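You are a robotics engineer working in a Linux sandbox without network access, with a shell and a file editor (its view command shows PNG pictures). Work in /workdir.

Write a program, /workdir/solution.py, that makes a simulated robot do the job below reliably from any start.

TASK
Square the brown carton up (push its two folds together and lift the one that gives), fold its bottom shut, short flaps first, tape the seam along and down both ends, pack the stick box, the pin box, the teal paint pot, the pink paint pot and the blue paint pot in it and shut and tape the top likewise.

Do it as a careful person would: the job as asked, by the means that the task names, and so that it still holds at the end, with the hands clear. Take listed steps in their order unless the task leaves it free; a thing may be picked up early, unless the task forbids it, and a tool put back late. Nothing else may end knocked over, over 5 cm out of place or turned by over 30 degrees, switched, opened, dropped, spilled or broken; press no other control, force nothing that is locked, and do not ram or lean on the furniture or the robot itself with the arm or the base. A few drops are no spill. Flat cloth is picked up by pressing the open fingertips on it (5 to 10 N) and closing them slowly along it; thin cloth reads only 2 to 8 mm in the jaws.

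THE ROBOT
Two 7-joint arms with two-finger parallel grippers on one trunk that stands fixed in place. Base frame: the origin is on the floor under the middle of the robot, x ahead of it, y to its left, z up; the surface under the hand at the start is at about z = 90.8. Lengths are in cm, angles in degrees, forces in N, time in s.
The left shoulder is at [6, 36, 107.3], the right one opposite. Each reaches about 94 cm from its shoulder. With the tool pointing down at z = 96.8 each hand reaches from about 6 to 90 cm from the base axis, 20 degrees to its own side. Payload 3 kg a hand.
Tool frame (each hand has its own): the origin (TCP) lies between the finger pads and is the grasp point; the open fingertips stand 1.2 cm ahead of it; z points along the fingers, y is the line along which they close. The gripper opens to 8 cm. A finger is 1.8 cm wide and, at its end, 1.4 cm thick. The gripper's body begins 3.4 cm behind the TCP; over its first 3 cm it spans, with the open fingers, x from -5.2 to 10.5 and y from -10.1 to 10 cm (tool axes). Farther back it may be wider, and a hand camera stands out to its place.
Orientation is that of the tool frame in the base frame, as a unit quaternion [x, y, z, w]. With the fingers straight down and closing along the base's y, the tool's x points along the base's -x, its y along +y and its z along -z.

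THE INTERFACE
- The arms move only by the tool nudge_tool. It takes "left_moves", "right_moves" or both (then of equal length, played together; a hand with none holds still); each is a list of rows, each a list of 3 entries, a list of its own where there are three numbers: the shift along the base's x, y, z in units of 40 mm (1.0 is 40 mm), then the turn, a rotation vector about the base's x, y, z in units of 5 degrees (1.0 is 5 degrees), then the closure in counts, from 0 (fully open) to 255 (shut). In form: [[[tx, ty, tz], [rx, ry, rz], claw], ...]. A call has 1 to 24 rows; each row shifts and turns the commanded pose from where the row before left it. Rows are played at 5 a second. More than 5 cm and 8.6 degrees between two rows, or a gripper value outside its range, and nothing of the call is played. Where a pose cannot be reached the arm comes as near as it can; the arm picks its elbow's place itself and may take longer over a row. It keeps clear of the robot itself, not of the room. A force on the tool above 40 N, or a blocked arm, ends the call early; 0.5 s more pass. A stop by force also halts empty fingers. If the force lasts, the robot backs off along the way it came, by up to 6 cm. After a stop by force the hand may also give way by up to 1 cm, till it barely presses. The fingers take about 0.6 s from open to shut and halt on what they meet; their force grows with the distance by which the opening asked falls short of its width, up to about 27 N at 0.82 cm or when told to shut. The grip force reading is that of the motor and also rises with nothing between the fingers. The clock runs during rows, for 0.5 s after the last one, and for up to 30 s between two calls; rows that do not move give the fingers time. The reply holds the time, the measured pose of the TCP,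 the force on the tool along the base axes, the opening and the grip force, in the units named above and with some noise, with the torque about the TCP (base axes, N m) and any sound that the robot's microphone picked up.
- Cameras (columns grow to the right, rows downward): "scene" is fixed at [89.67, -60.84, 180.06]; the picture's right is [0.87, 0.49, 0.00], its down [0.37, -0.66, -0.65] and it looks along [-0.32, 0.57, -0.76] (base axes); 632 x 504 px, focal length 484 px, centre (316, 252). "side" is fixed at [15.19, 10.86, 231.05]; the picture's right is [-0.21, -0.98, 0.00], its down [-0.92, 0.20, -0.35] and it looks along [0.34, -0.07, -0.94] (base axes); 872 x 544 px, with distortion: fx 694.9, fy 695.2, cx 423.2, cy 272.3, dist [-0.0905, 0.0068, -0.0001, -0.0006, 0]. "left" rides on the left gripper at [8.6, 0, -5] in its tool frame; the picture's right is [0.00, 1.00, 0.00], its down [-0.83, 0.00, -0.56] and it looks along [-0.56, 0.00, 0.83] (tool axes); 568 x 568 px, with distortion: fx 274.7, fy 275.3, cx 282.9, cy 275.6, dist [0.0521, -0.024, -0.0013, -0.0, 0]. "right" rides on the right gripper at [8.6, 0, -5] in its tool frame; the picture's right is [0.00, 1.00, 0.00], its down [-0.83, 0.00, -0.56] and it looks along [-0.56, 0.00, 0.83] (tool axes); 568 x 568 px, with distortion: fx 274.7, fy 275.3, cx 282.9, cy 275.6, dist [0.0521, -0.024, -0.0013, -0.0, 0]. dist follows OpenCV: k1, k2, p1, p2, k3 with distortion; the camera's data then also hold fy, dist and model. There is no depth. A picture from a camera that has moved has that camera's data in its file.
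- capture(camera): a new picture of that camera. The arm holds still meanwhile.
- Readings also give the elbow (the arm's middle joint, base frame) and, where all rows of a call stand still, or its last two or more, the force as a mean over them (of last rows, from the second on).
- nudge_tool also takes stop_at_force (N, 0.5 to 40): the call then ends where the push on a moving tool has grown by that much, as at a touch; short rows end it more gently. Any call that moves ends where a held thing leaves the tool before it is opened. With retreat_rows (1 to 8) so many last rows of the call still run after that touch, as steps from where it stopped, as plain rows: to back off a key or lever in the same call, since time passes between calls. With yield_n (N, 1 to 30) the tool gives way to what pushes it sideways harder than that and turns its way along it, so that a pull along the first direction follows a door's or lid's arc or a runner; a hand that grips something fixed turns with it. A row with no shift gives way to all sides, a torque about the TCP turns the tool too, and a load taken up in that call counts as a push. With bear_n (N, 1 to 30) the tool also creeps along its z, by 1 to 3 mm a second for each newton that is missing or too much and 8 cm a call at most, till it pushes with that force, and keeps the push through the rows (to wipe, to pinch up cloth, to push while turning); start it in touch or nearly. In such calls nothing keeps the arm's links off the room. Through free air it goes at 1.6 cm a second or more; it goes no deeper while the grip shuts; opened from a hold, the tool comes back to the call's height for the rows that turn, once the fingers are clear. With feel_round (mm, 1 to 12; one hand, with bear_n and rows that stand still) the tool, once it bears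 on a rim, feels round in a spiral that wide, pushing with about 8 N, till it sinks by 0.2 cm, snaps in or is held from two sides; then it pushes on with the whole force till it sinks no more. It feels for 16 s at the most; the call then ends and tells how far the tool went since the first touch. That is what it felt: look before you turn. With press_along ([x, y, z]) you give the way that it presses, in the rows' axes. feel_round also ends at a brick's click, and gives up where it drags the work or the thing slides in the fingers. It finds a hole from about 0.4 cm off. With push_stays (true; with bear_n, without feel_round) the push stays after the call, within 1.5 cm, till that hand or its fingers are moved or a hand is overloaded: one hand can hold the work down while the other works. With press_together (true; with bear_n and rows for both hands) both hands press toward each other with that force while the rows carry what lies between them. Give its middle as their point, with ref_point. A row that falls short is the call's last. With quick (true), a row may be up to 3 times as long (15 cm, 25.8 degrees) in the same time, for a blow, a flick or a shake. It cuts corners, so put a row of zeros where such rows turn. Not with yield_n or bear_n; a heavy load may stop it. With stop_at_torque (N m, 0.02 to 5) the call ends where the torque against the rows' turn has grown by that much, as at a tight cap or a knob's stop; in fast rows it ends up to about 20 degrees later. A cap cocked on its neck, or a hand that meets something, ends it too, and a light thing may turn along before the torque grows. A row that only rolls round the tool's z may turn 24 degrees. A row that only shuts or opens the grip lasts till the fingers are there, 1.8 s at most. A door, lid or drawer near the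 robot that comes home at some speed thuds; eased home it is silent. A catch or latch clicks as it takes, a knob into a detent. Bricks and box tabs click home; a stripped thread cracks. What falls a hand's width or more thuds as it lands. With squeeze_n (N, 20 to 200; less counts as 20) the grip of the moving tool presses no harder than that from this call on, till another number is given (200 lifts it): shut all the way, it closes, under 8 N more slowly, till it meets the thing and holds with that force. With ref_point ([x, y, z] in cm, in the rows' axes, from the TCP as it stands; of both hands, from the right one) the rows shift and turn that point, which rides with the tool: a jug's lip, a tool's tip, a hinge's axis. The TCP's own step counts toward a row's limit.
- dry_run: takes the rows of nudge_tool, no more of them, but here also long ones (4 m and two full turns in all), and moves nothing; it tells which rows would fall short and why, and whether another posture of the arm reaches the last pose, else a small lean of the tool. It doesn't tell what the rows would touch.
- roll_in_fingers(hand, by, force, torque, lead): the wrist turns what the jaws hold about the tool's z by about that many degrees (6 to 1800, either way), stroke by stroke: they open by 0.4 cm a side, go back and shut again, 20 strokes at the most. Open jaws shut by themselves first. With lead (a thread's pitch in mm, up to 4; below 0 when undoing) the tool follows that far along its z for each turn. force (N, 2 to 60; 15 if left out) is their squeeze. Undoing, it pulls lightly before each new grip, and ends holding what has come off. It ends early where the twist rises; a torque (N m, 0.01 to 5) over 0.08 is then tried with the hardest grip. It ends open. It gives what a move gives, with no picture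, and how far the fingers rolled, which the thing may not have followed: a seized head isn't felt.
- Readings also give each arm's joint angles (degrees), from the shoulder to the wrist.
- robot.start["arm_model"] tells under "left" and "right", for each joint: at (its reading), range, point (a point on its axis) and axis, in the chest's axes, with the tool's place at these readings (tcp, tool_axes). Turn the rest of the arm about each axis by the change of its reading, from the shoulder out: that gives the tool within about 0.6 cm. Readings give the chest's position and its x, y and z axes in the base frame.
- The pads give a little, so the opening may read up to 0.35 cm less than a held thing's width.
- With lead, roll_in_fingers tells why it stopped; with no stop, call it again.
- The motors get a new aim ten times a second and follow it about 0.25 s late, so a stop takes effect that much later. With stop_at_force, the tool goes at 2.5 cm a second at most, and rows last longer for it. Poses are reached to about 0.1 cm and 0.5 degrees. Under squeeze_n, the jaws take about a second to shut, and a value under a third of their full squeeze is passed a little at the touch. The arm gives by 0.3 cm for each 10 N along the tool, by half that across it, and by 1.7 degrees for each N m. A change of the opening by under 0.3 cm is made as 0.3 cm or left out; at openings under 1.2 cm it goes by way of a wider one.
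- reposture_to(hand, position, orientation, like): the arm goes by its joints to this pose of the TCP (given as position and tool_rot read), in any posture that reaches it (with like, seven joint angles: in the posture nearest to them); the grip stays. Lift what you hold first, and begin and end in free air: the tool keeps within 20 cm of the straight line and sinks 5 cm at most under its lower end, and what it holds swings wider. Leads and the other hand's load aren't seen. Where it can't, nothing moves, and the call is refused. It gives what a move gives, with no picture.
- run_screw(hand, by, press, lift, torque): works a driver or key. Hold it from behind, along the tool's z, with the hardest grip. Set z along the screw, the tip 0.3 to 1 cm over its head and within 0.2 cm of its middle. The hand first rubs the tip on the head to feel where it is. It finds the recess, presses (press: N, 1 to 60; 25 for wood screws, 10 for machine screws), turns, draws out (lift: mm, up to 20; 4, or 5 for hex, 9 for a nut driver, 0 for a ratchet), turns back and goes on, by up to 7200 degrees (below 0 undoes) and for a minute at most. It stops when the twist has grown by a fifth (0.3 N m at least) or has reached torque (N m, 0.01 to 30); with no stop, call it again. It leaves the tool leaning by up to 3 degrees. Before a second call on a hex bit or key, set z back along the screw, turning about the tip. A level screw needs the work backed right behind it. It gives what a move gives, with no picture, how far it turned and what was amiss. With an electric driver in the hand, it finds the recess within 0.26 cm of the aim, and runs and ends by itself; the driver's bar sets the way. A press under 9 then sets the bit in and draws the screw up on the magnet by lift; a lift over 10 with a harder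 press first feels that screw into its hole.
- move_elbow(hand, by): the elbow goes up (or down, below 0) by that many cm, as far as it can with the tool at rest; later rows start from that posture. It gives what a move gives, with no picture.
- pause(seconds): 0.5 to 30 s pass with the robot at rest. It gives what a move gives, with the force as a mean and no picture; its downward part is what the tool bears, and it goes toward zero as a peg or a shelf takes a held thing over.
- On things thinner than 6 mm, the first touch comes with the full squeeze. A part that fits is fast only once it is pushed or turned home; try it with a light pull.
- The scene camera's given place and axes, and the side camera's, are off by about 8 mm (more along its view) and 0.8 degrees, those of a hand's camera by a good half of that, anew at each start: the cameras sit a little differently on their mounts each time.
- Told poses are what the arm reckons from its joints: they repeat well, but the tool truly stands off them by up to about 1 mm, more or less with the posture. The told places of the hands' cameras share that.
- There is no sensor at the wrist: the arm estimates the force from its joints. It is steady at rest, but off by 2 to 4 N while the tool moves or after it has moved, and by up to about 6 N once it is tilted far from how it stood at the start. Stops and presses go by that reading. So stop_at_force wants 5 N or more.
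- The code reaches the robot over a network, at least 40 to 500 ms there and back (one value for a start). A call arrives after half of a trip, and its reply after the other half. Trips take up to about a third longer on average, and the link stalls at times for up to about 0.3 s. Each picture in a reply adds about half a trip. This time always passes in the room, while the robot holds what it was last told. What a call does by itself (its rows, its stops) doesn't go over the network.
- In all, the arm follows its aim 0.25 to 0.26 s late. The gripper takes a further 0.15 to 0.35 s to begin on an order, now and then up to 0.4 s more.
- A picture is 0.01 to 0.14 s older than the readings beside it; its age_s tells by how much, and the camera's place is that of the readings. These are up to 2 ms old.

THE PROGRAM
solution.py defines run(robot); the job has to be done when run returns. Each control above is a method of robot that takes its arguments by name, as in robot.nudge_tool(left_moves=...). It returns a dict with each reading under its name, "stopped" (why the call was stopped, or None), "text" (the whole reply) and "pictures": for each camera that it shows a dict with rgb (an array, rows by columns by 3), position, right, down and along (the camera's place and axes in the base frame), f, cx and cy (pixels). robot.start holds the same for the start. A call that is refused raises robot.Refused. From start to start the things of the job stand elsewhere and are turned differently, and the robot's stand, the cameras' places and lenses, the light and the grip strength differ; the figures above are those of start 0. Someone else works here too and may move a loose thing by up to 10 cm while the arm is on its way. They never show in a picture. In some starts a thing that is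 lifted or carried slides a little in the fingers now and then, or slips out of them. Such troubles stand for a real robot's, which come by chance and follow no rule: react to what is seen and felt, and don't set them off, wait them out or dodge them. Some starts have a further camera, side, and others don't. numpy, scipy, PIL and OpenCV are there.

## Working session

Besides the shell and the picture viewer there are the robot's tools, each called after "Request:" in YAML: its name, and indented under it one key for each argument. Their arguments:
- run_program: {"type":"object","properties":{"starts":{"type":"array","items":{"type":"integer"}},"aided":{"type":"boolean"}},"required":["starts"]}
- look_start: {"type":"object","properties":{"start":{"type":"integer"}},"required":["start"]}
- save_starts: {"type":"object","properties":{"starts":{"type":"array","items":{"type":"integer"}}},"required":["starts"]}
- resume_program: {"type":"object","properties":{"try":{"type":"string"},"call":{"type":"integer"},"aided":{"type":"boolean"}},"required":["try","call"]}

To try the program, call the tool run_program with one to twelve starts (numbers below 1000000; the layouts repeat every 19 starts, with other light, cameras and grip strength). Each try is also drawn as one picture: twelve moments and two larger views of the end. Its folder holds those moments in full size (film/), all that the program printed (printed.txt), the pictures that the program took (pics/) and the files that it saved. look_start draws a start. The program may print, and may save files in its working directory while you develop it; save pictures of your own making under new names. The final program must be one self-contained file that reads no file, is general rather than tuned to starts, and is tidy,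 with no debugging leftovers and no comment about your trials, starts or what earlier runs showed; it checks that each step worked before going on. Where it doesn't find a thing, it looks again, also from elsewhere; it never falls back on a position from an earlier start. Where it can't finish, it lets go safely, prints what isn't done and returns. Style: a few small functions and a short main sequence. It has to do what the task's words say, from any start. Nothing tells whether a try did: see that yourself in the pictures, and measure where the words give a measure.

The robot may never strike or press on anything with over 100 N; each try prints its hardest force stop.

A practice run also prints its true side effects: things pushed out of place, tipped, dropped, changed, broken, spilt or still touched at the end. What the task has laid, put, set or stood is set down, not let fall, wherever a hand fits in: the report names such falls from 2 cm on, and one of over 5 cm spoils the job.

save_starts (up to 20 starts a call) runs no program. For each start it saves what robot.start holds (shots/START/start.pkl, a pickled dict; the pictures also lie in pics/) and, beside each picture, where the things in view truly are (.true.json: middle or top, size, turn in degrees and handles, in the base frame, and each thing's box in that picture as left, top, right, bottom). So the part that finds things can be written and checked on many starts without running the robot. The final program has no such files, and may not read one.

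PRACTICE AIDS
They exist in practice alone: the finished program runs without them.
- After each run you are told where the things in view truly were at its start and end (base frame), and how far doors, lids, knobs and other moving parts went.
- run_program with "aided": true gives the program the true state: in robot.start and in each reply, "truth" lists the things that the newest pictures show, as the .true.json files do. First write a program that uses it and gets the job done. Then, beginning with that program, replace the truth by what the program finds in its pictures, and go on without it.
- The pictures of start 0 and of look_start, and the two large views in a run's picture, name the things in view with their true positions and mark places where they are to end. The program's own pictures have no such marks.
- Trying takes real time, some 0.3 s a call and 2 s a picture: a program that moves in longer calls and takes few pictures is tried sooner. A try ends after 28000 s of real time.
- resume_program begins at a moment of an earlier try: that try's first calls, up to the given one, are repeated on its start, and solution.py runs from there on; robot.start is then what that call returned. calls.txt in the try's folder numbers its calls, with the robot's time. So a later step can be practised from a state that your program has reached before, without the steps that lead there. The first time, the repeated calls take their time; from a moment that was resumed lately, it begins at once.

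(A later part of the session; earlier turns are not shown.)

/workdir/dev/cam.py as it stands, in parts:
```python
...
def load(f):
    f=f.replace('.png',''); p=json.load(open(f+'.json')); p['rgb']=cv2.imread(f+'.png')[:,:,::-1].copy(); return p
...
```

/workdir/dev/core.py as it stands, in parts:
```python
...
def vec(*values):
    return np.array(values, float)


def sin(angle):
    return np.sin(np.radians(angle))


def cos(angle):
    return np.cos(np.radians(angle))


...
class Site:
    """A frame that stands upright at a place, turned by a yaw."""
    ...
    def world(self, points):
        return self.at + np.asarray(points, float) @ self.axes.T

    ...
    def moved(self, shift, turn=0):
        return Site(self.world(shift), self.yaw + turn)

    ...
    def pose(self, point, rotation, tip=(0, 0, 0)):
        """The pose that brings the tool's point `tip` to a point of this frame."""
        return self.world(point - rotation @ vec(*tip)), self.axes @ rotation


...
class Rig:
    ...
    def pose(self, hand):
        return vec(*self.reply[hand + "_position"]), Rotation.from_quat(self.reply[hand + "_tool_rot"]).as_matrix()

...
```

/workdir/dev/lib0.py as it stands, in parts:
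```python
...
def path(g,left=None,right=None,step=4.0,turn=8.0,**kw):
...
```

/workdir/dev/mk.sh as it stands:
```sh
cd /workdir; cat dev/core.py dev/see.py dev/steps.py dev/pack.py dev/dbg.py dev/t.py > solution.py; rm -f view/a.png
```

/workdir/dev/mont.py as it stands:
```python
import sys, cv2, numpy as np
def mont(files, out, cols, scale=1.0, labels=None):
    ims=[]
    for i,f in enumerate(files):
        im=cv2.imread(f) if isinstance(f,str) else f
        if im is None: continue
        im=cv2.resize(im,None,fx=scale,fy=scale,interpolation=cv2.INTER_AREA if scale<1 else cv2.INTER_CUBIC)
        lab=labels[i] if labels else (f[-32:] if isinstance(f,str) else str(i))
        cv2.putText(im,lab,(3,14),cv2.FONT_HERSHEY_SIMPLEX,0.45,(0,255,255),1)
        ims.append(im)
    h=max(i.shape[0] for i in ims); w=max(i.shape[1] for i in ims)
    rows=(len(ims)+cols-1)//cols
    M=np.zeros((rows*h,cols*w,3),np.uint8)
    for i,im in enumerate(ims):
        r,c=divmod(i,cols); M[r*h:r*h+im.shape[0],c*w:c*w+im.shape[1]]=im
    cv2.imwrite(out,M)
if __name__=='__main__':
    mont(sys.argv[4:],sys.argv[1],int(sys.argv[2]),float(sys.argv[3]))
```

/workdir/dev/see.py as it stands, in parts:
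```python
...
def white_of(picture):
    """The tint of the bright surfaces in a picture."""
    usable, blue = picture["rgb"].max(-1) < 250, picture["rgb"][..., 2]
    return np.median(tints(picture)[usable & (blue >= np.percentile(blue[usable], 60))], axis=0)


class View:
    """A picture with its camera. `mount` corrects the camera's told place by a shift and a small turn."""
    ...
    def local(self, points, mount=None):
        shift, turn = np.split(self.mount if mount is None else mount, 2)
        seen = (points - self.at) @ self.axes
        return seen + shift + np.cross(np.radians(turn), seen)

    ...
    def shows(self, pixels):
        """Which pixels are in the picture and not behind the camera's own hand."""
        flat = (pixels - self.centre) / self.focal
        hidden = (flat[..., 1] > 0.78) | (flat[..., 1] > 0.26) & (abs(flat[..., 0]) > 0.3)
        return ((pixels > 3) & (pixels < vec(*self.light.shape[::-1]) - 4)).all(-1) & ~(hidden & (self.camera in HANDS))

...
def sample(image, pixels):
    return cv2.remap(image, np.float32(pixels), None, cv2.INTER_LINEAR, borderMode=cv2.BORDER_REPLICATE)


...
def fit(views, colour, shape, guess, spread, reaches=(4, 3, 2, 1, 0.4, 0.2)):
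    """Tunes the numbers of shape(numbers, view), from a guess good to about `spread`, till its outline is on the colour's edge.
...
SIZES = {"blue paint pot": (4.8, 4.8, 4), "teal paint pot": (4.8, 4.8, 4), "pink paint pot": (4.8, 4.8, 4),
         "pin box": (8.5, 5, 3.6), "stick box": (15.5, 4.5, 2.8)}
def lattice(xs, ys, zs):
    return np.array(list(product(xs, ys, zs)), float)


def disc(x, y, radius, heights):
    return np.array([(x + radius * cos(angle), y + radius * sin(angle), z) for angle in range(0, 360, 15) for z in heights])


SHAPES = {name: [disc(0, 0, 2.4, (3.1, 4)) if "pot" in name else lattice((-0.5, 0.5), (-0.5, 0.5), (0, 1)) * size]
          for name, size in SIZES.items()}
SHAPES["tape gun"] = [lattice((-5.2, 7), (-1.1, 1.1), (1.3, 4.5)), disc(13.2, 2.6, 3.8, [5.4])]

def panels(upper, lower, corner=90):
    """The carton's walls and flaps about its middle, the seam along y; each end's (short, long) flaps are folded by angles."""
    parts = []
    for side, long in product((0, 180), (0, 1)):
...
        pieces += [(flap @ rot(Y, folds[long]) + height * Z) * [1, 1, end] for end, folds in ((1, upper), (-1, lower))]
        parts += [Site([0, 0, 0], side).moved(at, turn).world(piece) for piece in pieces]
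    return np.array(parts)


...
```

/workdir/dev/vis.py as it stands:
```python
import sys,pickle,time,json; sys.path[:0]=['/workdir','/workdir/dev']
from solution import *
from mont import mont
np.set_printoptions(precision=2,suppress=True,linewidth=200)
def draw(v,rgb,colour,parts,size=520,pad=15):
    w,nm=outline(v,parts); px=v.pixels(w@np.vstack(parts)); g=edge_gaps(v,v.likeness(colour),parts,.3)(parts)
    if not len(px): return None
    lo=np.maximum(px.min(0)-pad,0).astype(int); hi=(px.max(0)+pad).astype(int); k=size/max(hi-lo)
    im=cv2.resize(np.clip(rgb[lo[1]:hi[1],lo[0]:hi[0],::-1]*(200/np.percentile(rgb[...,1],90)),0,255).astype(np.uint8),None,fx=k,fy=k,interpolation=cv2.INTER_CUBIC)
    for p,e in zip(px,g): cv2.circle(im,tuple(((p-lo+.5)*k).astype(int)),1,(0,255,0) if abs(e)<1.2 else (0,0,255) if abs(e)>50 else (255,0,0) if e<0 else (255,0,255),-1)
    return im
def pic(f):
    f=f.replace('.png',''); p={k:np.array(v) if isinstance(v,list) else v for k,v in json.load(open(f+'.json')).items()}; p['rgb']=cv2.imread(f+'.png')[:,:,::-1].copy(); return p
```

```bash
cd /workdir
python3 - <<'E'
s=open('dev/see.py').read()
a=s.index('        at, turn, width, height, gap'); b=s.index('        pieces += [(flap')
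s=s[:a]+'''        at, turn, width, height = (8.5 * vec(sin(corner), -cos(corner), 0), 0, 12, 5.05) if long else (12 * Y, corner, 8.5, 4.7)
        flap = lattice((0, 0.35), (0.35 - width, width - 0.35), (0, 8.55))
        pieces = [lattice((0, 0.35), (-width, width), (-height, height))]
'''+s[b:]
s=s.replace("DIM=vec(.15,.43,8.5,8.5,0)\n","")
open('dev/see.py','w').write(s)
E
sh dev/mk.sh
cat > /tmp/v4.py <<'E'
import sys; sys.path[:0]=['/workdir/dev']
from vis import *
C=pickle.load(open('/tmp/cal.pkl','rb')); ims=[]; R={}
for n,k0 in C.items():
    D,T=pickle.load(open(f'/workdir/runs/050_start{n}/survey.pkl','rb'))
    W={h:white_of(p) for h,p,_ in D[:2]}; M=dict(left=k0[4:10],right=k0[10:16]); V=[View(h,p,W[h],M[h]) for h,p,_ in D]; z=k0[2]
    for name in SHAPES:
        t=T.get('blue tape gun' if 'gun' in name else name)
        if not t: print(n,name,'unseen'); continue
        tr=vec(*(t['handles'][0] if 'gun' in name else t['centre'])[:2],t['yaw'])
        if 'pot' in name: mk=lambda e:[disc(0,0,2.4+e[0],(3.1+e[1],4))]; ne=2
        elif 'gun' in name: mk=lambda e:[lattice((-5.2+e[0],7+e[1]),(-1.1-e[2],1.1+e[2]),(1.3-e[3],4.5+e[3])),disc(13.2+e[4],2.6+e[5],3.8+e[6],[5.4+e[7]])]; ne=8
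        else: mk=lambda e:SHAPES[name]; ne=0
        sp=(.05,.05,.3) if 'gun' in name else (5,5,20)
        k,q=fit(V,name,lambda k,v:[v.local(Site([*k[:2],z],k[2]).world(p)) for p in mk(k[3:])],np.r_[tr,np.zeros(ne)],vec(*sp,*[.5]*ne),(1,1,.5,.4,.2))
        R.setdefault(name,[]).append(np.r_[k[:3]-tr,k[3:],q])
        if n==26 and name!='pink paint pot':
            for v,d in list(zip(V,D))[:4]:
                im=draw(v,d[1]['rgb'],name,[v.local(Site([*k[:2],z],k[2]).world(p)) for p in mk(k[3:])],260,8)
                if im is not None: ims.append(im)
for name,r in R.items(): print(name,np.mean(r,0),np.std(r,0),np.min(r,0)[-1].round(2))
mont(ims,'/workdir/view/a.png',6)
E
python3 /tmp/v4.py
```

```text
19 tape gun unseen
21 tape gun unseen
22 tape gun unseen
23 tape gun unseen
26 tape gun unseen
34 tape gun unseen
blue paint pot [-0.05  0.04 -0.68  0.01  0.02  0.93] [0.1  0.12 2.14 0.03 0.14 0.07] 0.79
teal paint pot [-0.03 -0.05 -0.23 -0.05 -0.15  0.95] [0.12 0.09 1.42 0.04 0.09 0.06] 0.82
pink paint pot [-0.04  0.02 -0.11  0.03 -0.23  0.92] [0.12 0.12 2.67 0.02 0.11 0.08] 0.77
pin box [ 0.01  0.06 -0.33  0.83] [0.17 0.11 0.64 0.06] 0.74
stick box [ 0.19  0.07 -0.05  0.9 ] [0.2  0.15 0.61 0.11] 0.68
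tape gun [ 0.01 -0.07  0.02 -0.42 -0.11 -0.33 -0.09 -0.3   0.26 -0.25  0.12  0.86] [0.01 0.03 0.09 0.15 0.11 0.16 0.21 0.1  0.15 0.02 0.08 0.05] 0.76
```

View /workdir/view/a.png

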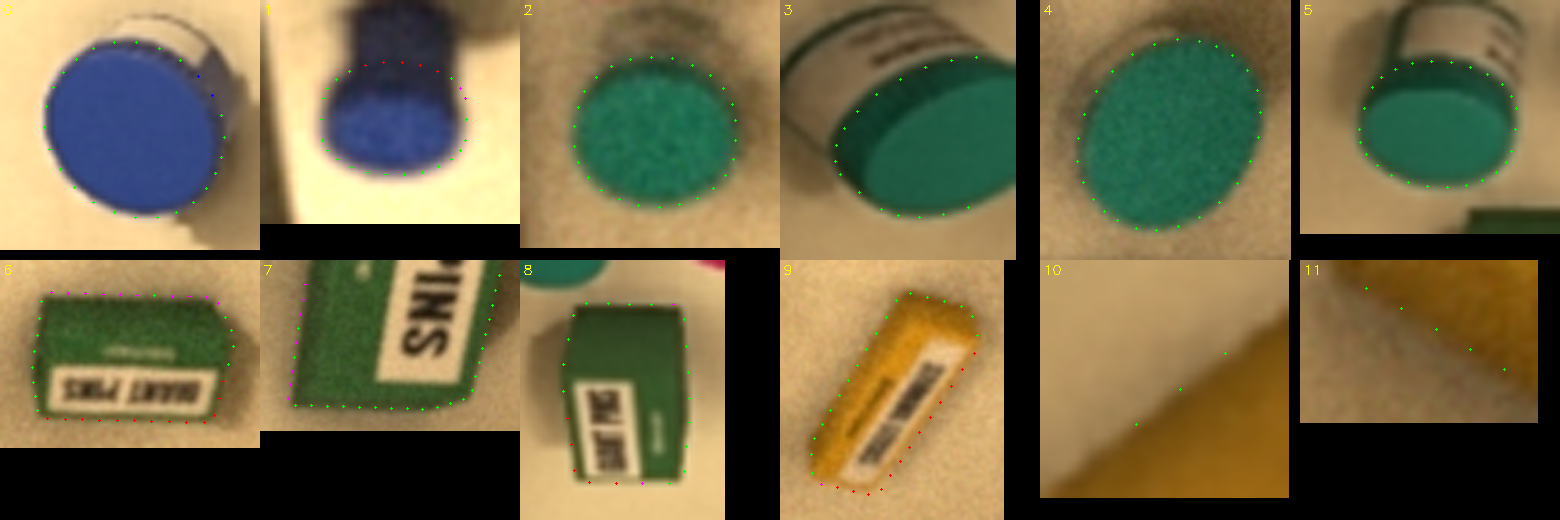

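```bash
cd /workdir && ls runs/038_start6/pics/*.png runs/022_start6/pics/*.png runs/045_start6/pics/*.png | xargs -n1 basename | tr '\n' ' '; cat runs/038_start6/printed.txt | cut -c1-170 | head -64; python3 dev/mont.py view/a.png 3 0.85 $(ls runs/038_start6/pics/*.png | grep -v 000_)
```

```text
086_right.png 087_left.png 138_left.png 139_right.png 148_left.png 176_scene.png 177_left.png 187_scene.png pinched 119.5 lbf=69 rbf=67 rw=89 (58.4, -2.4, 105.6, -88.0, 90) [0.2, 0.5, 0.2] [0.6, 0.0, -1.8] 0.35 0.35 
flared 120.7 lbf=69 rbf=67 rw=89 (58.4, -2.4, 105.6, -88.0, 90) [0.4, 0.6, 0.1] [0.6, 0.0, -1.9] 0.35 0.35 
turned 125.4 lbf=69 rbf=67 rw=89 (66.9, -11.5, 105.7, -10.0, 90) [0.9, 0.7, -0.1] [-1.1, 0.1, -1.8] 0.35 0.35 
held 145.4 lbf=92 rbf=92 rw=88 (66.8, -11.4, 105.6, -10.0, 90) [0.8, -0.4, 2.6] [1.0, -1.2, -2.4] 7.98 0.32 
45 149.7 fbf=44 lbf=92 rbf=92 rw=88 (66.8, -11.3, 105.6, -10.0, 90) [0.5, 0.9, 2.4] [1.1, -3.9, 0.5] 7.98 0.35 
61 154.8 fbf=60 lbf=89 rbf=87 rw=88 (66.8, -11.3, 105.7, -10.0, 90) [0.8, -0.6, -0.1] [0.7, -2.1, 1.4] 8.0 0.35 
20 158.8 bbf=16 fbf=60 lbf=89 rbf=87 rw=88 (66.8, -11.7, 105.6, -11.0, 90) [2.4, 7.1, 1.8] [1.0, -7.2, -1.8] 8.0 0.32 
40 160.4 bbf=36 fbf=60 lbf=89 rbf=88 rw=89 (66.8, -11.8, 105.6, -11.0, 90) [2.0, 5.6, 3.1] [1.3, -7.6, -1.9] 8.0 0.32 
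60 162.0 bbf=57 fbf=61 lbf=89 rbf=89 rw=89 (66.8, -11.8, 105.6, -11.0, 90) [0.1, 6.3, 3.7] [1.7, -7.8, -1.8] 8.0 0.32 
88 163.8 bbf=83 fbf=61 lbf=89 rbf=90 rw=88 (66.7, -11.8, 105.7, -11.0, 90) [1.5, 3.6, 6.5] [1.0, -6.9, -2.4] 8.0 0.32 
up 166.3 bbf=40 fbf=60 lbf=89 rbf=88 rw=88 (66.8, -11.5, 105.8, -11.0, 90) [0.7, -0.5, 0.9] [1.2, -1.8, 0.0] 8.0 0.32 
astride 172.3 bbf=57 fbf=61 lbf=89 rbf=89 rw=88 (66.7, -11.6, 105.6, -11.0, 90) [0.6, 3.0, 7.9] [0.6, -3.3, -2.0] 8.0 0.35 
out 176.2 bbf=58 fbf=61 lbf=89 rbf=89 rw=88 (66.7, -11.7, 105.6, -11.0, 90) [1.3, 1.0, 8.3] [1.6, -3.0, -1.4] 8.0 1.24 
low 179.8 bbf=72 fbf=72 lbf=89 rbf=89 rw=88 (66.7, -11.7, 105.6, -11.0, 90) [2.9, 0.1, 10.9] [-0.6, -3.1, -1.8] 7.98 1.24  l[-0.06, -0.21, 0.76]
down 186.3 bbf=90 fbf=90 lbf=90 rbf=90 rw=88 (66.7, -11.7, 105.6, -11.0, 90) [-1.4, 1.1, 17.6] [-0.5, -2.9, -1.8] 7.87 1.24  l[-0.11, -0.25, 1.21]
hanging 205.2 bbf=90 fbf=90 lbf=90 rbf=90 rw=88 (66.7, -11.7, 105.6, -11.0, 90) [-0.7, 0.3, 17.9] [2.6, -3.7, -7.2] 7.89 2.21  l[-0.1, -0.23, 1.21]
      gun [ 0.01  0.03 -0.39]
over 210.9 bbf=90 fbf=90 lbf=90 rbf=90 rw=88 (66.7, -11.7, 105.6, -11.0, 90) [-1.4, -0.1, 18.0] [2.1, -3.8, -5.8] 7.89 2.21  l[-0.1, -0.23, 1.21]
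      gun [-0.04 -0.01 -0.46]
wall 216.5 bbf=90 fbf=90 lbf=90 rbf=90 rw=88 (66.7, -11.7, 105.6, -11.0, 90) [-1.4, -0.3, 18.0] [9.9, -3.4, -5.1] 7.89 2.25  l[-0.11, -0.27, 1.2]
      gun [-0.04  0.2  -0.45]
up 220.5 bbf=90 fbf=90 lbf=90 rbf=90 rw=88 (66.7, -11.7, 105.6, -11.0, 90) [-1.1, -0.1, 18.1] [4.6, -2.8, -6.7] 7.89 2.23  l[-0.11, -0.25, 1.21]
      gun [ 0.01  0.18 -0.41]
edge 223.4 bbf=90 fbf=90 lbf=90 rbf=90 rw=88 (66.7, -11.7, 105.6, -11.0, 90) [-0.8, -0.3, 17.8] [1.9, -3.6, -5.5] 7.89 2.21  l[-0.11, -0.25, 1.21]
      gun [ 0.15  0.02 -0.35]
top 224.8 bbf=90 fbf=90 lbf=90 rbf=90 rw=88 (66.7, -11.7, 105.6, -11.0, 90) [-0.5, -0.4, 17.7] [3.9, -3.2, -2.4] 7.89 2.21 rip l[-0.11, -0.25, 1.2]
      gun [ 0.08  0.01 -0.43]
top6 226.0 bbf=90 fbf=90 lbf=90 rbf=90 rw=88 (66.7, -11.7, 105.6, -11.0, 90) [-0.7, -0.4, 18.0] [5.0, -2.7, 5.6] 7.89 2.21 rip l[-0.11, -0.25, 1.2]
      gun [ 0.07  0.07 -0.19]
beside 236.6 bbf=90 fbf=90 lbf=90 rbf=90 rw=88 (66.7, -11.5, 105.6, -11.0, 90) [0.9, -0.7, 15.4] [1.7, -2.0, 6.0] 8.0 2.21  l[0.04, -0.07, 0.79]
top0 241.4 bbf=90 fbf=90 lbf=90 rbf=90 rw=88 (66.7, -11.5, 105.6, -11.0, 90) [1.1, 0.1, 14.9] [2.6, -3.0, 4.9] 8.0 2.23 rip, rip, rip l[0.05, -0.05, 0.79]
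top-8 247.9 bbf=90 fbf=90 lbf=90 rbf=90 rw=88 (66.7, -11.5, 105.6, -11.0, 90) [0.9, -0.1, 15.4] [2.3, -2.2, -0.1] 8.0 2.28  l[0.06, -0.05, 0.79]
top-12 251.3 bbf=90 fbf=90 lbf=90 rbf=90 rw=88 (66.7, -11.5, 105.6, -11.0, 90) [0.9, -0.7, 15.8] [2.7, -2.1, -0.7] 8.0 2.28 rip, rip, rip l[0.06, -0.06, 0.79]
      gun [ 0.04  0.29 -0.22]
edge 254.1 bbf=90 fbf=90 lbf=90 rbf=90 rw=88 (66.7, -11.5, 105.6, -11.0, 90) [1.4, -0.8, 15.4] [2.9, -2.2, 1.8] 8.0 2.32  l[0.05, -0.05, 0.79]
down 256.3 bbf=90 fbf=90 lbf=90 rbf=90 rw=88 (66.7, -11.5, 105.6, -11.0, 90) [1.6, -0.6, 15.8] [0.3, -1.6, 3.1] 8.0 2.67 rip l[0.05, -0.05, 0.79]
down 258.9 bbf=90 fbf=90 lbf=90 rbf=90 rw=88 (66.7, -11.5, 105.6, -11.0, 90) [1.3, -0.5, 16.1] [0.5, -0.9, 4.3] 8.0 3.15  l[0.04, -0.05, 0.79]
      gun [-1.01  1.8  -0.08]
48 260.9 bbf=90 fbf=90 lbf=90 rbf=90 rw=88 (66.7, -11.5, 105.6, -11.0, 90) [1.2, -0.3, 16.0] [0.6, -2.3, 4.2] 8.0 3.31  l[0.04, -0.05, 0.79]
42 262.2 bbf=90 fbf=90 lbf=90 rbf=90 rw=88 (66.7, -11.5, 105.6, -11.0, 90) [0.9, 0.5, 15.7] [0.7, -1.0, 5.0] 8.0 3.43  l[0.04, -0.04, 0.79]
37 263.6 bbf=90 fbf=90 lbf=90 rbf=90 rw=88 (66.7, -11.5, 105.6, -11.0, 90) [1.0, 0.3, 16.0] [1.6, -3.2, 6.6] 8.0 3.54  l[0.04, -0.05, 0.79]
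      gun [ 0.58 -0.03 -1.05]
laid 285.9 bbf=90 fbf=90 lbf=90 rbf=90 rw=88 (66.7, -11.5, 105.6, -11.0, 90) [1.6, 0.7, 1.4] [2.5, -1.0, 0.6] 8.0 2.21 
      gun [ 0.71 -0.04 -0.33]
{'name': 'blue tape gun', 'centre': [77.7, -47.7, 94.9], 'size': [30.7, 12.5, 5.8], 'yaw': 8.0, 'tilt': 0, 'foot_top_z': [92.0, 97.8], 'handles': [[68.7, -50.7, 94.9]]}
FAILED stopped (left hand): the arm was blocked (forearm on something outside); the commanded pose is now the measured one [('main', 395), ('turn_over', 359), ('ready', 2
 296.4 bbf=90 fbf=90 lbf=90 rbf=90 rw=88 (66.7, -11.5, 105.6, -11.0, 90) [1.3, 0.4, 0.6] [1.6, -1.0, -2.3] 8.0 4.99 
 l p [71.41, 11.55, 123.72] aim [ 71.41  11.55 123.72] T [-0.43, 0.26, -0.45] q [3, 26, 3, 70, 55, 89, -57]
 r p [72.36, -50.22, 108.8] aim [ 72.26 -50.09 108.9 ] T [0.11, 0.19, 0.03] q [10, 15, -26, 102, 17, 49, -31]
```

View /workdir/view/a.png

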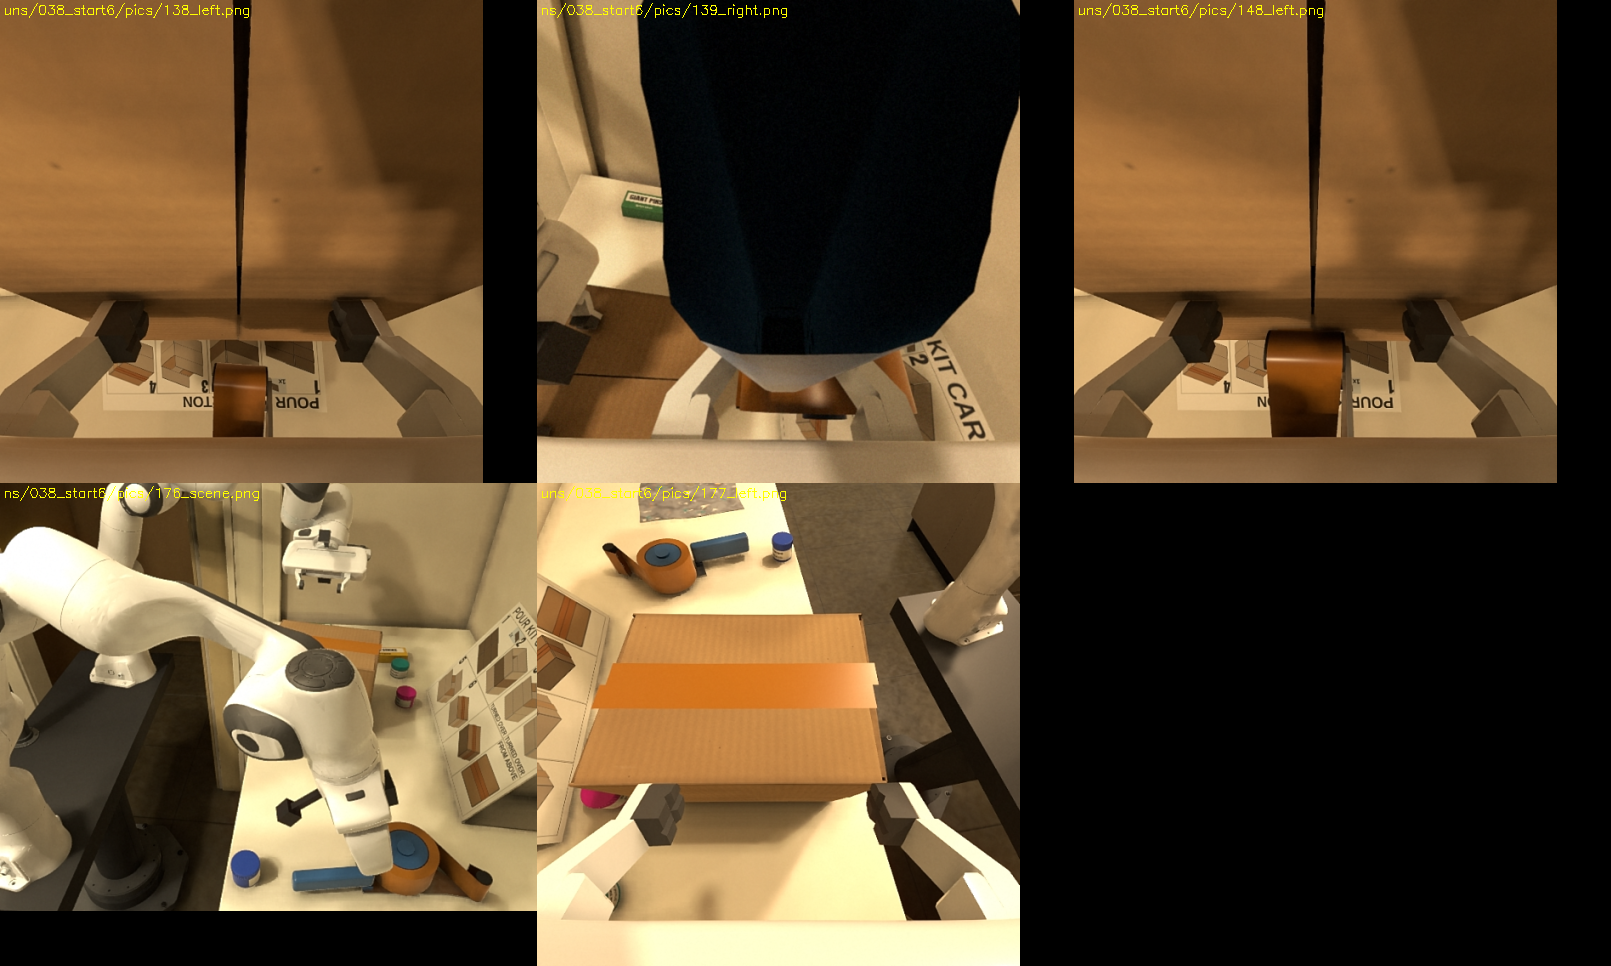

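```bash
cd /workdir && python3 - <<'E'
s=open('dev/see.py').read()
s=s.replace("[lattice((-5.2, 7), (-1.1, 1.1), (1.3, 4.5)), disc(13.2, 2.6, 3.8, [5.4])]","[lattice((-5.6, 6.9), (-0.8, 0.8), (1.4, 4.4)), disc(12.9, 2.85, 3.55, [5.5])]").replace("(3.1, 4))","(3, 4))")
s+='''

def find_counter(views, top, least):
    """The counter's front left corner, where it meets the wall; that lies left of the point `least`."""
    def contrast(site, line, inward):
        steps = [0] * 10
        for view in views:
            pixels = view.pixels(view.local(site.world([line + inward, line - inward])))
            inner, outer = sample(view.light, pixels)[:, view.shows(pixels).all(0)] + 0.05
            steps += list(np.log(inner / outer))
        return np.percentile(steps, (30, 50, 70)).mean()
    front = max((Site([x, 0, top], yaw) for x in range(40, 72) for yaw in np.arange(-18, 18.1, 1.2)),
                key=lambda site: contrast(site, lattice([0], range(-50, 40, 3), [0]), X))
    return max((front.moved(y * Y) for y in front.local(least)[1] + np.arange(0, 30, 0.5)),
               key=lambda site: contrast(site, lattice(range(2, 50), [0], [0]), -0.8 * Y))
'''
open('dev/see.py','w').write(s)
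E
sh dev/mk.sh
cat > /tmp/v5.py <<'E'
import sys; sys.path[:0]=['/workdir/dev']
from vis import *
C=pickle.load(open('/tmp/cal.pkl','rb')); ims=[]; R={}
for n,k0 in C.items():
    D,T=pickle.load(open(f'/workdir/runs/050_start{n}/survey.pkl','rb'))
    W={h:white_of(p) for h,p,_ in D[:2]}; M=dict(left=k0[4:10],right=k0[10:16]); V=[View(h,p,W[h],M[h]) for h,p,_ in D]; z=k0[2]
    t=time.time(); L=max((T[k]['centre'] for k in SIZES if k in T),key=lambda c:c[1])
    S=find_counter(V,z,vec(*L)+3*Y); print(n,n%19,S.at,round(S.yaw,1),'%.1f'%(time.time()-t),S.local(L)[1].round(1))
    xs=np.arange(62,-8,-.25); ys=np.arange(12,-88,-.25); P_=S.world(lattice(xs,ys,[0])).reshape(len(xs),len(ys),3)
    a,b=[sample(d[1]['rgb'],v.pixels(v.local(P_)))[...,::-1].copy() for v,d in zip(V[:2],D)]
    a[:,230:]=b[:,230:]
    for x in range(0,60,10):
        for y in range(0,90,10): cv2.circle(a,(48+y*4,248-x*4),1,(0,0,255),-1)
    ims.append(a); R[n]=(S.at,S.yaw)
mont(ims,'/workdir/view/a.png',4,labels=list(map(str,C))); pickle.dump(R,open('/tmp/counter.pkl','wb'))
E
python3 /tmp/v5.py
```

```text
19 0 [48.9  49.27 91.1 ] 3.6 0.6 -9.5
20 1 [49.61 66.27 91.4 ] 1.2 0.5 -11.5
21 2 [52.81 43.21 91.4 ] -2.4 0.5 -12.5
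22 3 [59.55 42.32 92.  ] -4.8 0.6 -11.5
23 4 [49.  47.9 91.4] 1.2 0.6 -14.5
24 5 [42.38 53.49 90.8 ] 6.0 0.6 -8.5
25 6 [50.41 57.6  91.  ] -2.4 0.6 -8.5
26 7 [52.88 50.6  91.6 ] 2.4 0.5 -17.0
28 9 [52.82 66.47 92.1 ] 3.6 0.6 -7.0
31 12 [51.2  57.45 91.5 ] -1.2 0.5 -7.0
34 15 [52.  51.6 91.9] -0.0 0.5 -11.5
```

View /workdir/view/a.png

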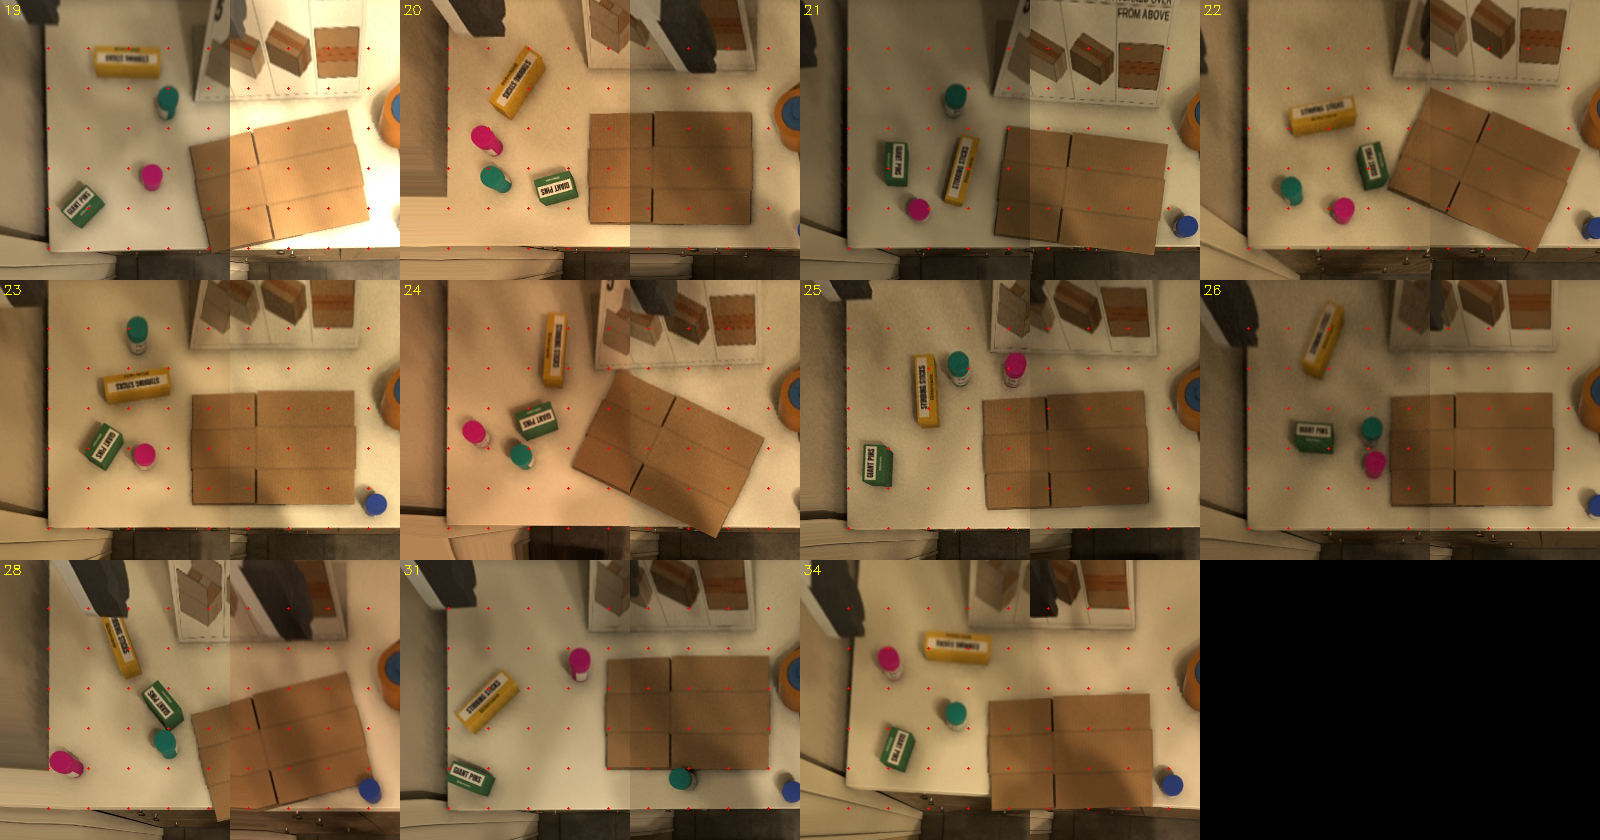

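```bash
cd /workdir
for r in 017 018 022; do cat runs/${r}_start6/printed.txt | sed -E 's/[a-z]+f=-?0 //g' | cut -c1-150; done
```

```text
repo [ 24  27  -5  71   7  79 -71] l t 2.8 p [71.57, 9.75, 113.25] err [-0.03 -0.05 -0.05] F [-0.5, -0.4, 0.8] T [0.08, 0.04, -0.07] w 8.0 0.0 q [23, 
 l t 7.3 p [71.59, 9.54, 93.27] err [-0.01  0.04  0.05] F [0.0, -1.4, 1.3] T [0.1, 0.07, -0.31] w 0.0 21.4 q [22, 35, -2, 89, 7, 54, -73]
 r t 7.3 p [71.59, -29.63, 95.02] err [-0.01  0.02 -0.  ] F [0.8, -3.2, -1.1] T [0.28, -0.07, 0.03] w 8.0 0.1 q [0, 26, 2, 101, 17, 53, -8]
push -26.8 | bw=178 lw=2 rw=2 [([71.6, -2.8, 92.2], -90.0, 0)] FL [-0.1, 10.8, 1.0] FR [1.7, -13.4, -2.6]
17 | bw=163 lw=17 rw=17 [([71.6, -2.8, 92.2], -90.0, 0)] FL [0.0, 11.0, 1.0] FR [1.5, -12.3, -0.6]
25 | bw=155 lw=25 rw=25 [([71.6, -2.8, 92.2], -90.0, 0)] FL [0.0, 10.8, 0.9] FR [0.0, -10.9, 0.3]
45 | bw=134 lw=46 rw=46 [([71.6, -3.8, 92.2], -90.0, 0)] FL [-0.2, 7.9, 1.5] FR [0.9, -7.9, 0.2]
65 | bw=112 lw=68 rw=68 [([71.5, -6.5, 92.5], -90.0, 2)] FL [0.3, 3.4, -0.3] FR [-0.1, -4.1, 2.0]
75 | bw=101 lw=79 rw=79 [([71.5, -7.8, 92.7], -90.0, 3)] FL [2.0, 2.6, -1.7] FR [0.7, -4.0, 0.3]
85 | bw=89 lw=91 rw=91 [([71.6, -10.0, 92.7], -90.0, 3)] FL [1.1, 5.0, -1.5] FR [1.0, -5.5, 1.9]
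 l t 27.8 p [71.61, 4.15, 93.64] err [ 0.01  0.14 -0.1 ] F [1.1, 5.0, -1.5] T [-0.55, 0.11, -0.28] w 0.0 22.2 q [11, 36, 11, 91, 33, 45, -92]
 r t 27.8 p [71.61, -18.7, 111.54] err [ 0.01 -0.15  0.17] F [1.0, -5.5, 1.9] T [-0.18, 0.04, 0.06] w 8.0 0.2 q [7, 20, 5, 85, 13, 71, 7]
6 | bw=88 lw=92 rw=92 [([71.6, -10.1, 92.7], -90.0, 3)] FL [0.7, 3.5, -1.5] FR [1.1, -4.1, 2.9]
 r t 29.6 p [71.61, -18.35, 110.94] err [ 0.01 -0.1   0.16] F [1.1, -4.1, 2.9] T [-0.08, 0.14, -0.1] w 8.0 0.1 q [10, 21, 3, 83, 4, 73, 12]
3 | bw=90 lw=90 rw=90 [([71.5, -10.4, 92.2], -90.0, 0)] FL [1.4, 1.8, 0.0] FR [1.6, -3.3, 1.2]
 r t 30.9 p [71.58, -18.32, 110.74] err [-0.02 -0.15  0.16] F [1.6, -3.3, 1.2] T [-0.18, 0.02, 0.0] w 8.0 0.1 q [11, 22, 3, 82, 1, 74, 14]
1 | bw=89 lw=91 rw=91 [([71.5, -10.4, 92.2], -90.0, 0)] FL [1.6, 2.2, -0.2] FR [0.7, -2.9, 5.4]
 r t 32.0 p [71.6, -18.21, 110.79] err [ 0.   -0.09  0.35] F [0.7, -2.9, 5.4] T [0.2, -0.05, -0.18] w 8.0 0.1 q [12, 22, 2, 82, 0, 74, 15]
0 | bw=89 lw=91 rw=91 [([71.5, -10.4, 92.2], -90.0, 0)] FL [1.5, 2.5, 0.0] FR [0.3, -2.9, 7.0]
 r t 33.0 p [71.6, -18.15, 110.86] err [ 0.   -0.05  0.49] F [0.3, -2.9, 7.0] T [0.26, -0.03, -0.2] w 8.0 0.0 q [12, 22, 2, 82, 0, 74, 15]
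-1 | bw=89 lw=91 rw=91 [([71.5, -10.4, 92.2], -90.0, 0)] FL [1.7, 2.6, -0.1] FR [-1.8, -2.6, 10.1]
 r t 33.9 p [71.6, -18.09, 110.91] err [ 0.   -0.01  0.61] F [-1.8, -2.6, 10.1] T [0.28, -0.05, -0.15] w 8.0 0.0 q [13, 23, 2, 81, -1, 75, 15]
off | bw=89 lw=91 rw=91 [([71.5, -10.4, 92.2], -90.0, 0)] FL [-0.2, -0.6, -0.6] FR [-0.8, -1.5, 9.8]
repo [  47   -8    0  143 -122   60  -37] l t 43.2 p [51.49, 3.81, 112.04] err [-0.01  0.01  0.04] F [-1.4, 1.8, 1.4] T [0.06, -0.12, -0.56] w 0.0 21.
 l t 48.8 p [60.45, 1.99, 101.94] err [-0.05 -0.01 -0.06] F [-2.0, 0.7, 1.1] T [-0.19, -0.07, -0.63] w 0.35 27.8 q [41, 14, 0, 129, -132, 63, -25]
pinch | bw=89 lw=91 rw=91 [([71.5, -10.4, 92.2], -90.0, 0)] FL [-2.0, 0.7, 1.1] FR [-0.7, -1.5, 8.4]
right off | bw=90 lw=90 rw=90 [([71.6, -10.1, 92.2], -90.0, 0)] FL [-1.6, 1.7, 1.3] FR [0.9, 0.3, -1.2]
repo [  19  -29    0  159 -151   44  -21] r t 56.0 p [51.48, -24.2, 112.04] err [-0.02  0.    0.04] F [1.7, -2.0, -0.3] T [-0.11, -0.18, 0.03] w 8.0 0
 r t 61.5 p [60.52, -22.37, 101.94] err [ 0.02  0.03 -0.06] F [-0.4, -2.0, -2.6] T [-0.06, -0.3, 0.15] w 0.35 27.8 q [17, 0, 1, 147, -157, 60, -11]
pinch | bw=90 lw=90 rw=90 [([71.6, -10.1, 92.2], -90.0, 0)] FL [-1.3, 0.4, 1.7] FR [-0.4, -2.0, -2.6]
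over 69.3 [-0.9, 1.5, 0.0, 134.2] [57.8, -2.0, 110.9] -130.0 [-0.9, 1.6, -1.6] [1.7, -2.3, -2.1]
down 75.3 [-0.5, -0.3, 0.0, 89.7] [58.7, -2.3, 105.7] -90.0 [1.4, -2.8, 2.6] [0.4, 1.1, 2.3]
open 78.8 [-0.5, -0.1, 0.0, 88.3] [58.4, -2.3, 105.6] -88.0 [0.4, -1.4, -0.8] [0.8, -0.3, -1.3]
[67.05 -2.25 92.  ] 1.6365770416167247
ready 80.9 [-0.5, -0.1, 0.0, 88.3] [58.4, -2.3, 105.6] -88.0 [-0.3, 0.0, 0.9] [-0.2, -1.6, -1.0]
0 82.4 [0.5, 0.6, 0.0, 88.2] [58.4, -2.3, 105.6] -88.0 [1.0, 0.2, 0.6] [0.5, -0.7, -2.2]
15 84.0 [13.6, 13.7, 0.0, 88.2] [58.4, -2.2, 105.9] -88.0 [0.4, 6.2, -0.9] [1.3, -7.3, -2.0]
30 85.6 [29.4, 30.6, 0.0, 88.8] [58.5, -2.5, 106.1] -89.0 [-0.2, 6.9, -1.0] [1.4, -8.3, -1.3]
45 87.2 [41.9, 42.9, 0.0, 89.1] [58.5, -2.4, 105.6] -89.0 [0.4, 6.7, 1.9] [0.8, -6.1, 0.0]
60 88.6 [55.1, 55.9, 0.0, 89.0] [58.4, -2.4, 105.6] -89.0 [1.4, -0.5, 7.2] [0.4, -2.1, 4.3]
75 90.0 [67.2, 67.5, 0.0, 89.0] [58.4, -2.4, 105.6] -89.0 [1.2, -2.1, 6.7] [0.3, -0.1, 5.4]
85 91.2 [75.9, 75.7, 0.0, 89.0] [58.4, -2.4, 105.6] -89.0 [0.5, -0.3, 6.1] [2.3, -0.2, 4.8]
95 92.3 [87.4, 87.0, 0.0, 89.0] [58.4, -2.4, 105.6] -89.0 [-0.1, 0.8, 5.0] [1.8, -0.6, 4.4]
105 93.5 [98.0, 97.3, 0.0, 89.0] [58.4, -2.4, 105.6] -89.0 [0.3, 2.6, 6.0] [0.9, -3.6, 3.1]
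115 94.7 [107.9, 107.4, 0.0, 89.0] [58.4, -2.4, 105.6] -89.0 [0.8, 1.1, 5.4] [0.9, -3.6, 3.6]
125 95.9 [119.3, 116.8, 0.0, 89.0] [58.4, -2.4, 105.6] -89.0 [0.8, -0.6, 6.7] [1.3, -0.9, 3.2]
135 97.0 [130.4, 127.1, 0.0, 89.0] [58.4, -2.4, 105.6] -89.0 [1.5, -0.7, 5.3] [0.8, -0.4, 4.1]
125 98.2 [121.9, 118.7, 0.0, 89.0] [58.4, -2.4, 105.6] -89.0 [1.1, -1.9, 2.0] [1.1, 0.8, 0.1]
115 99.4 [113.3, 111.2, 0.0, 89.0] [58.4, -2.4, 105.6] -89.0 [1.4, -2.7, 2.3] [2.3, 2.2, -0.9]
105 100.6 [102.6, 101.8, 0.0, 88.8] [58.4, -2.4, 105.6] -88.0 [0.8, -0.9, 1.3] [0.9, 1.2, -1.0]
95 101.8 [93.4, 91.7, 0.0, 88.8] [58.4, -2.4, 105.6] -88.0 [2.2, -0.8, 1.6] [-0.4, 1.0, -1.0]
85 103.0 [81.7, 81.6, 0.0, 88.8] [58.4, -2.4, 105.6] -88.0 [1.3, -0.4, 1.0] [1.6, -0.5, -1.1]
75 104.3 [71.5, 71.5, 0.0, 88.8] [58.4, -2.4, 105.6] -88.0 [-0.1, 0.4, 0.2] [0.1, -0.9, -2.5]
65 105.4 [68.7, 67.1, 0.0, 88.8] [58.4, -2.4, 105.6] -88.0 [0.9, -0.8, -0.6] [0.5, -0.2, -1.2]
55 106.6 [68.7, 67.1, 0.0, 88.8] [58.4, -2.4, 105.6] -88.0 [1.6, -0.2, -0.7] [0.2, -0.3, -2.0]
off 108.1 [68.7, 67.1, 0.0, 88.8] [58.4, -2.4, 105.6] -88.0 [0.5, 0.4, -0.3] [0.7, -1.3, -1.6]
```

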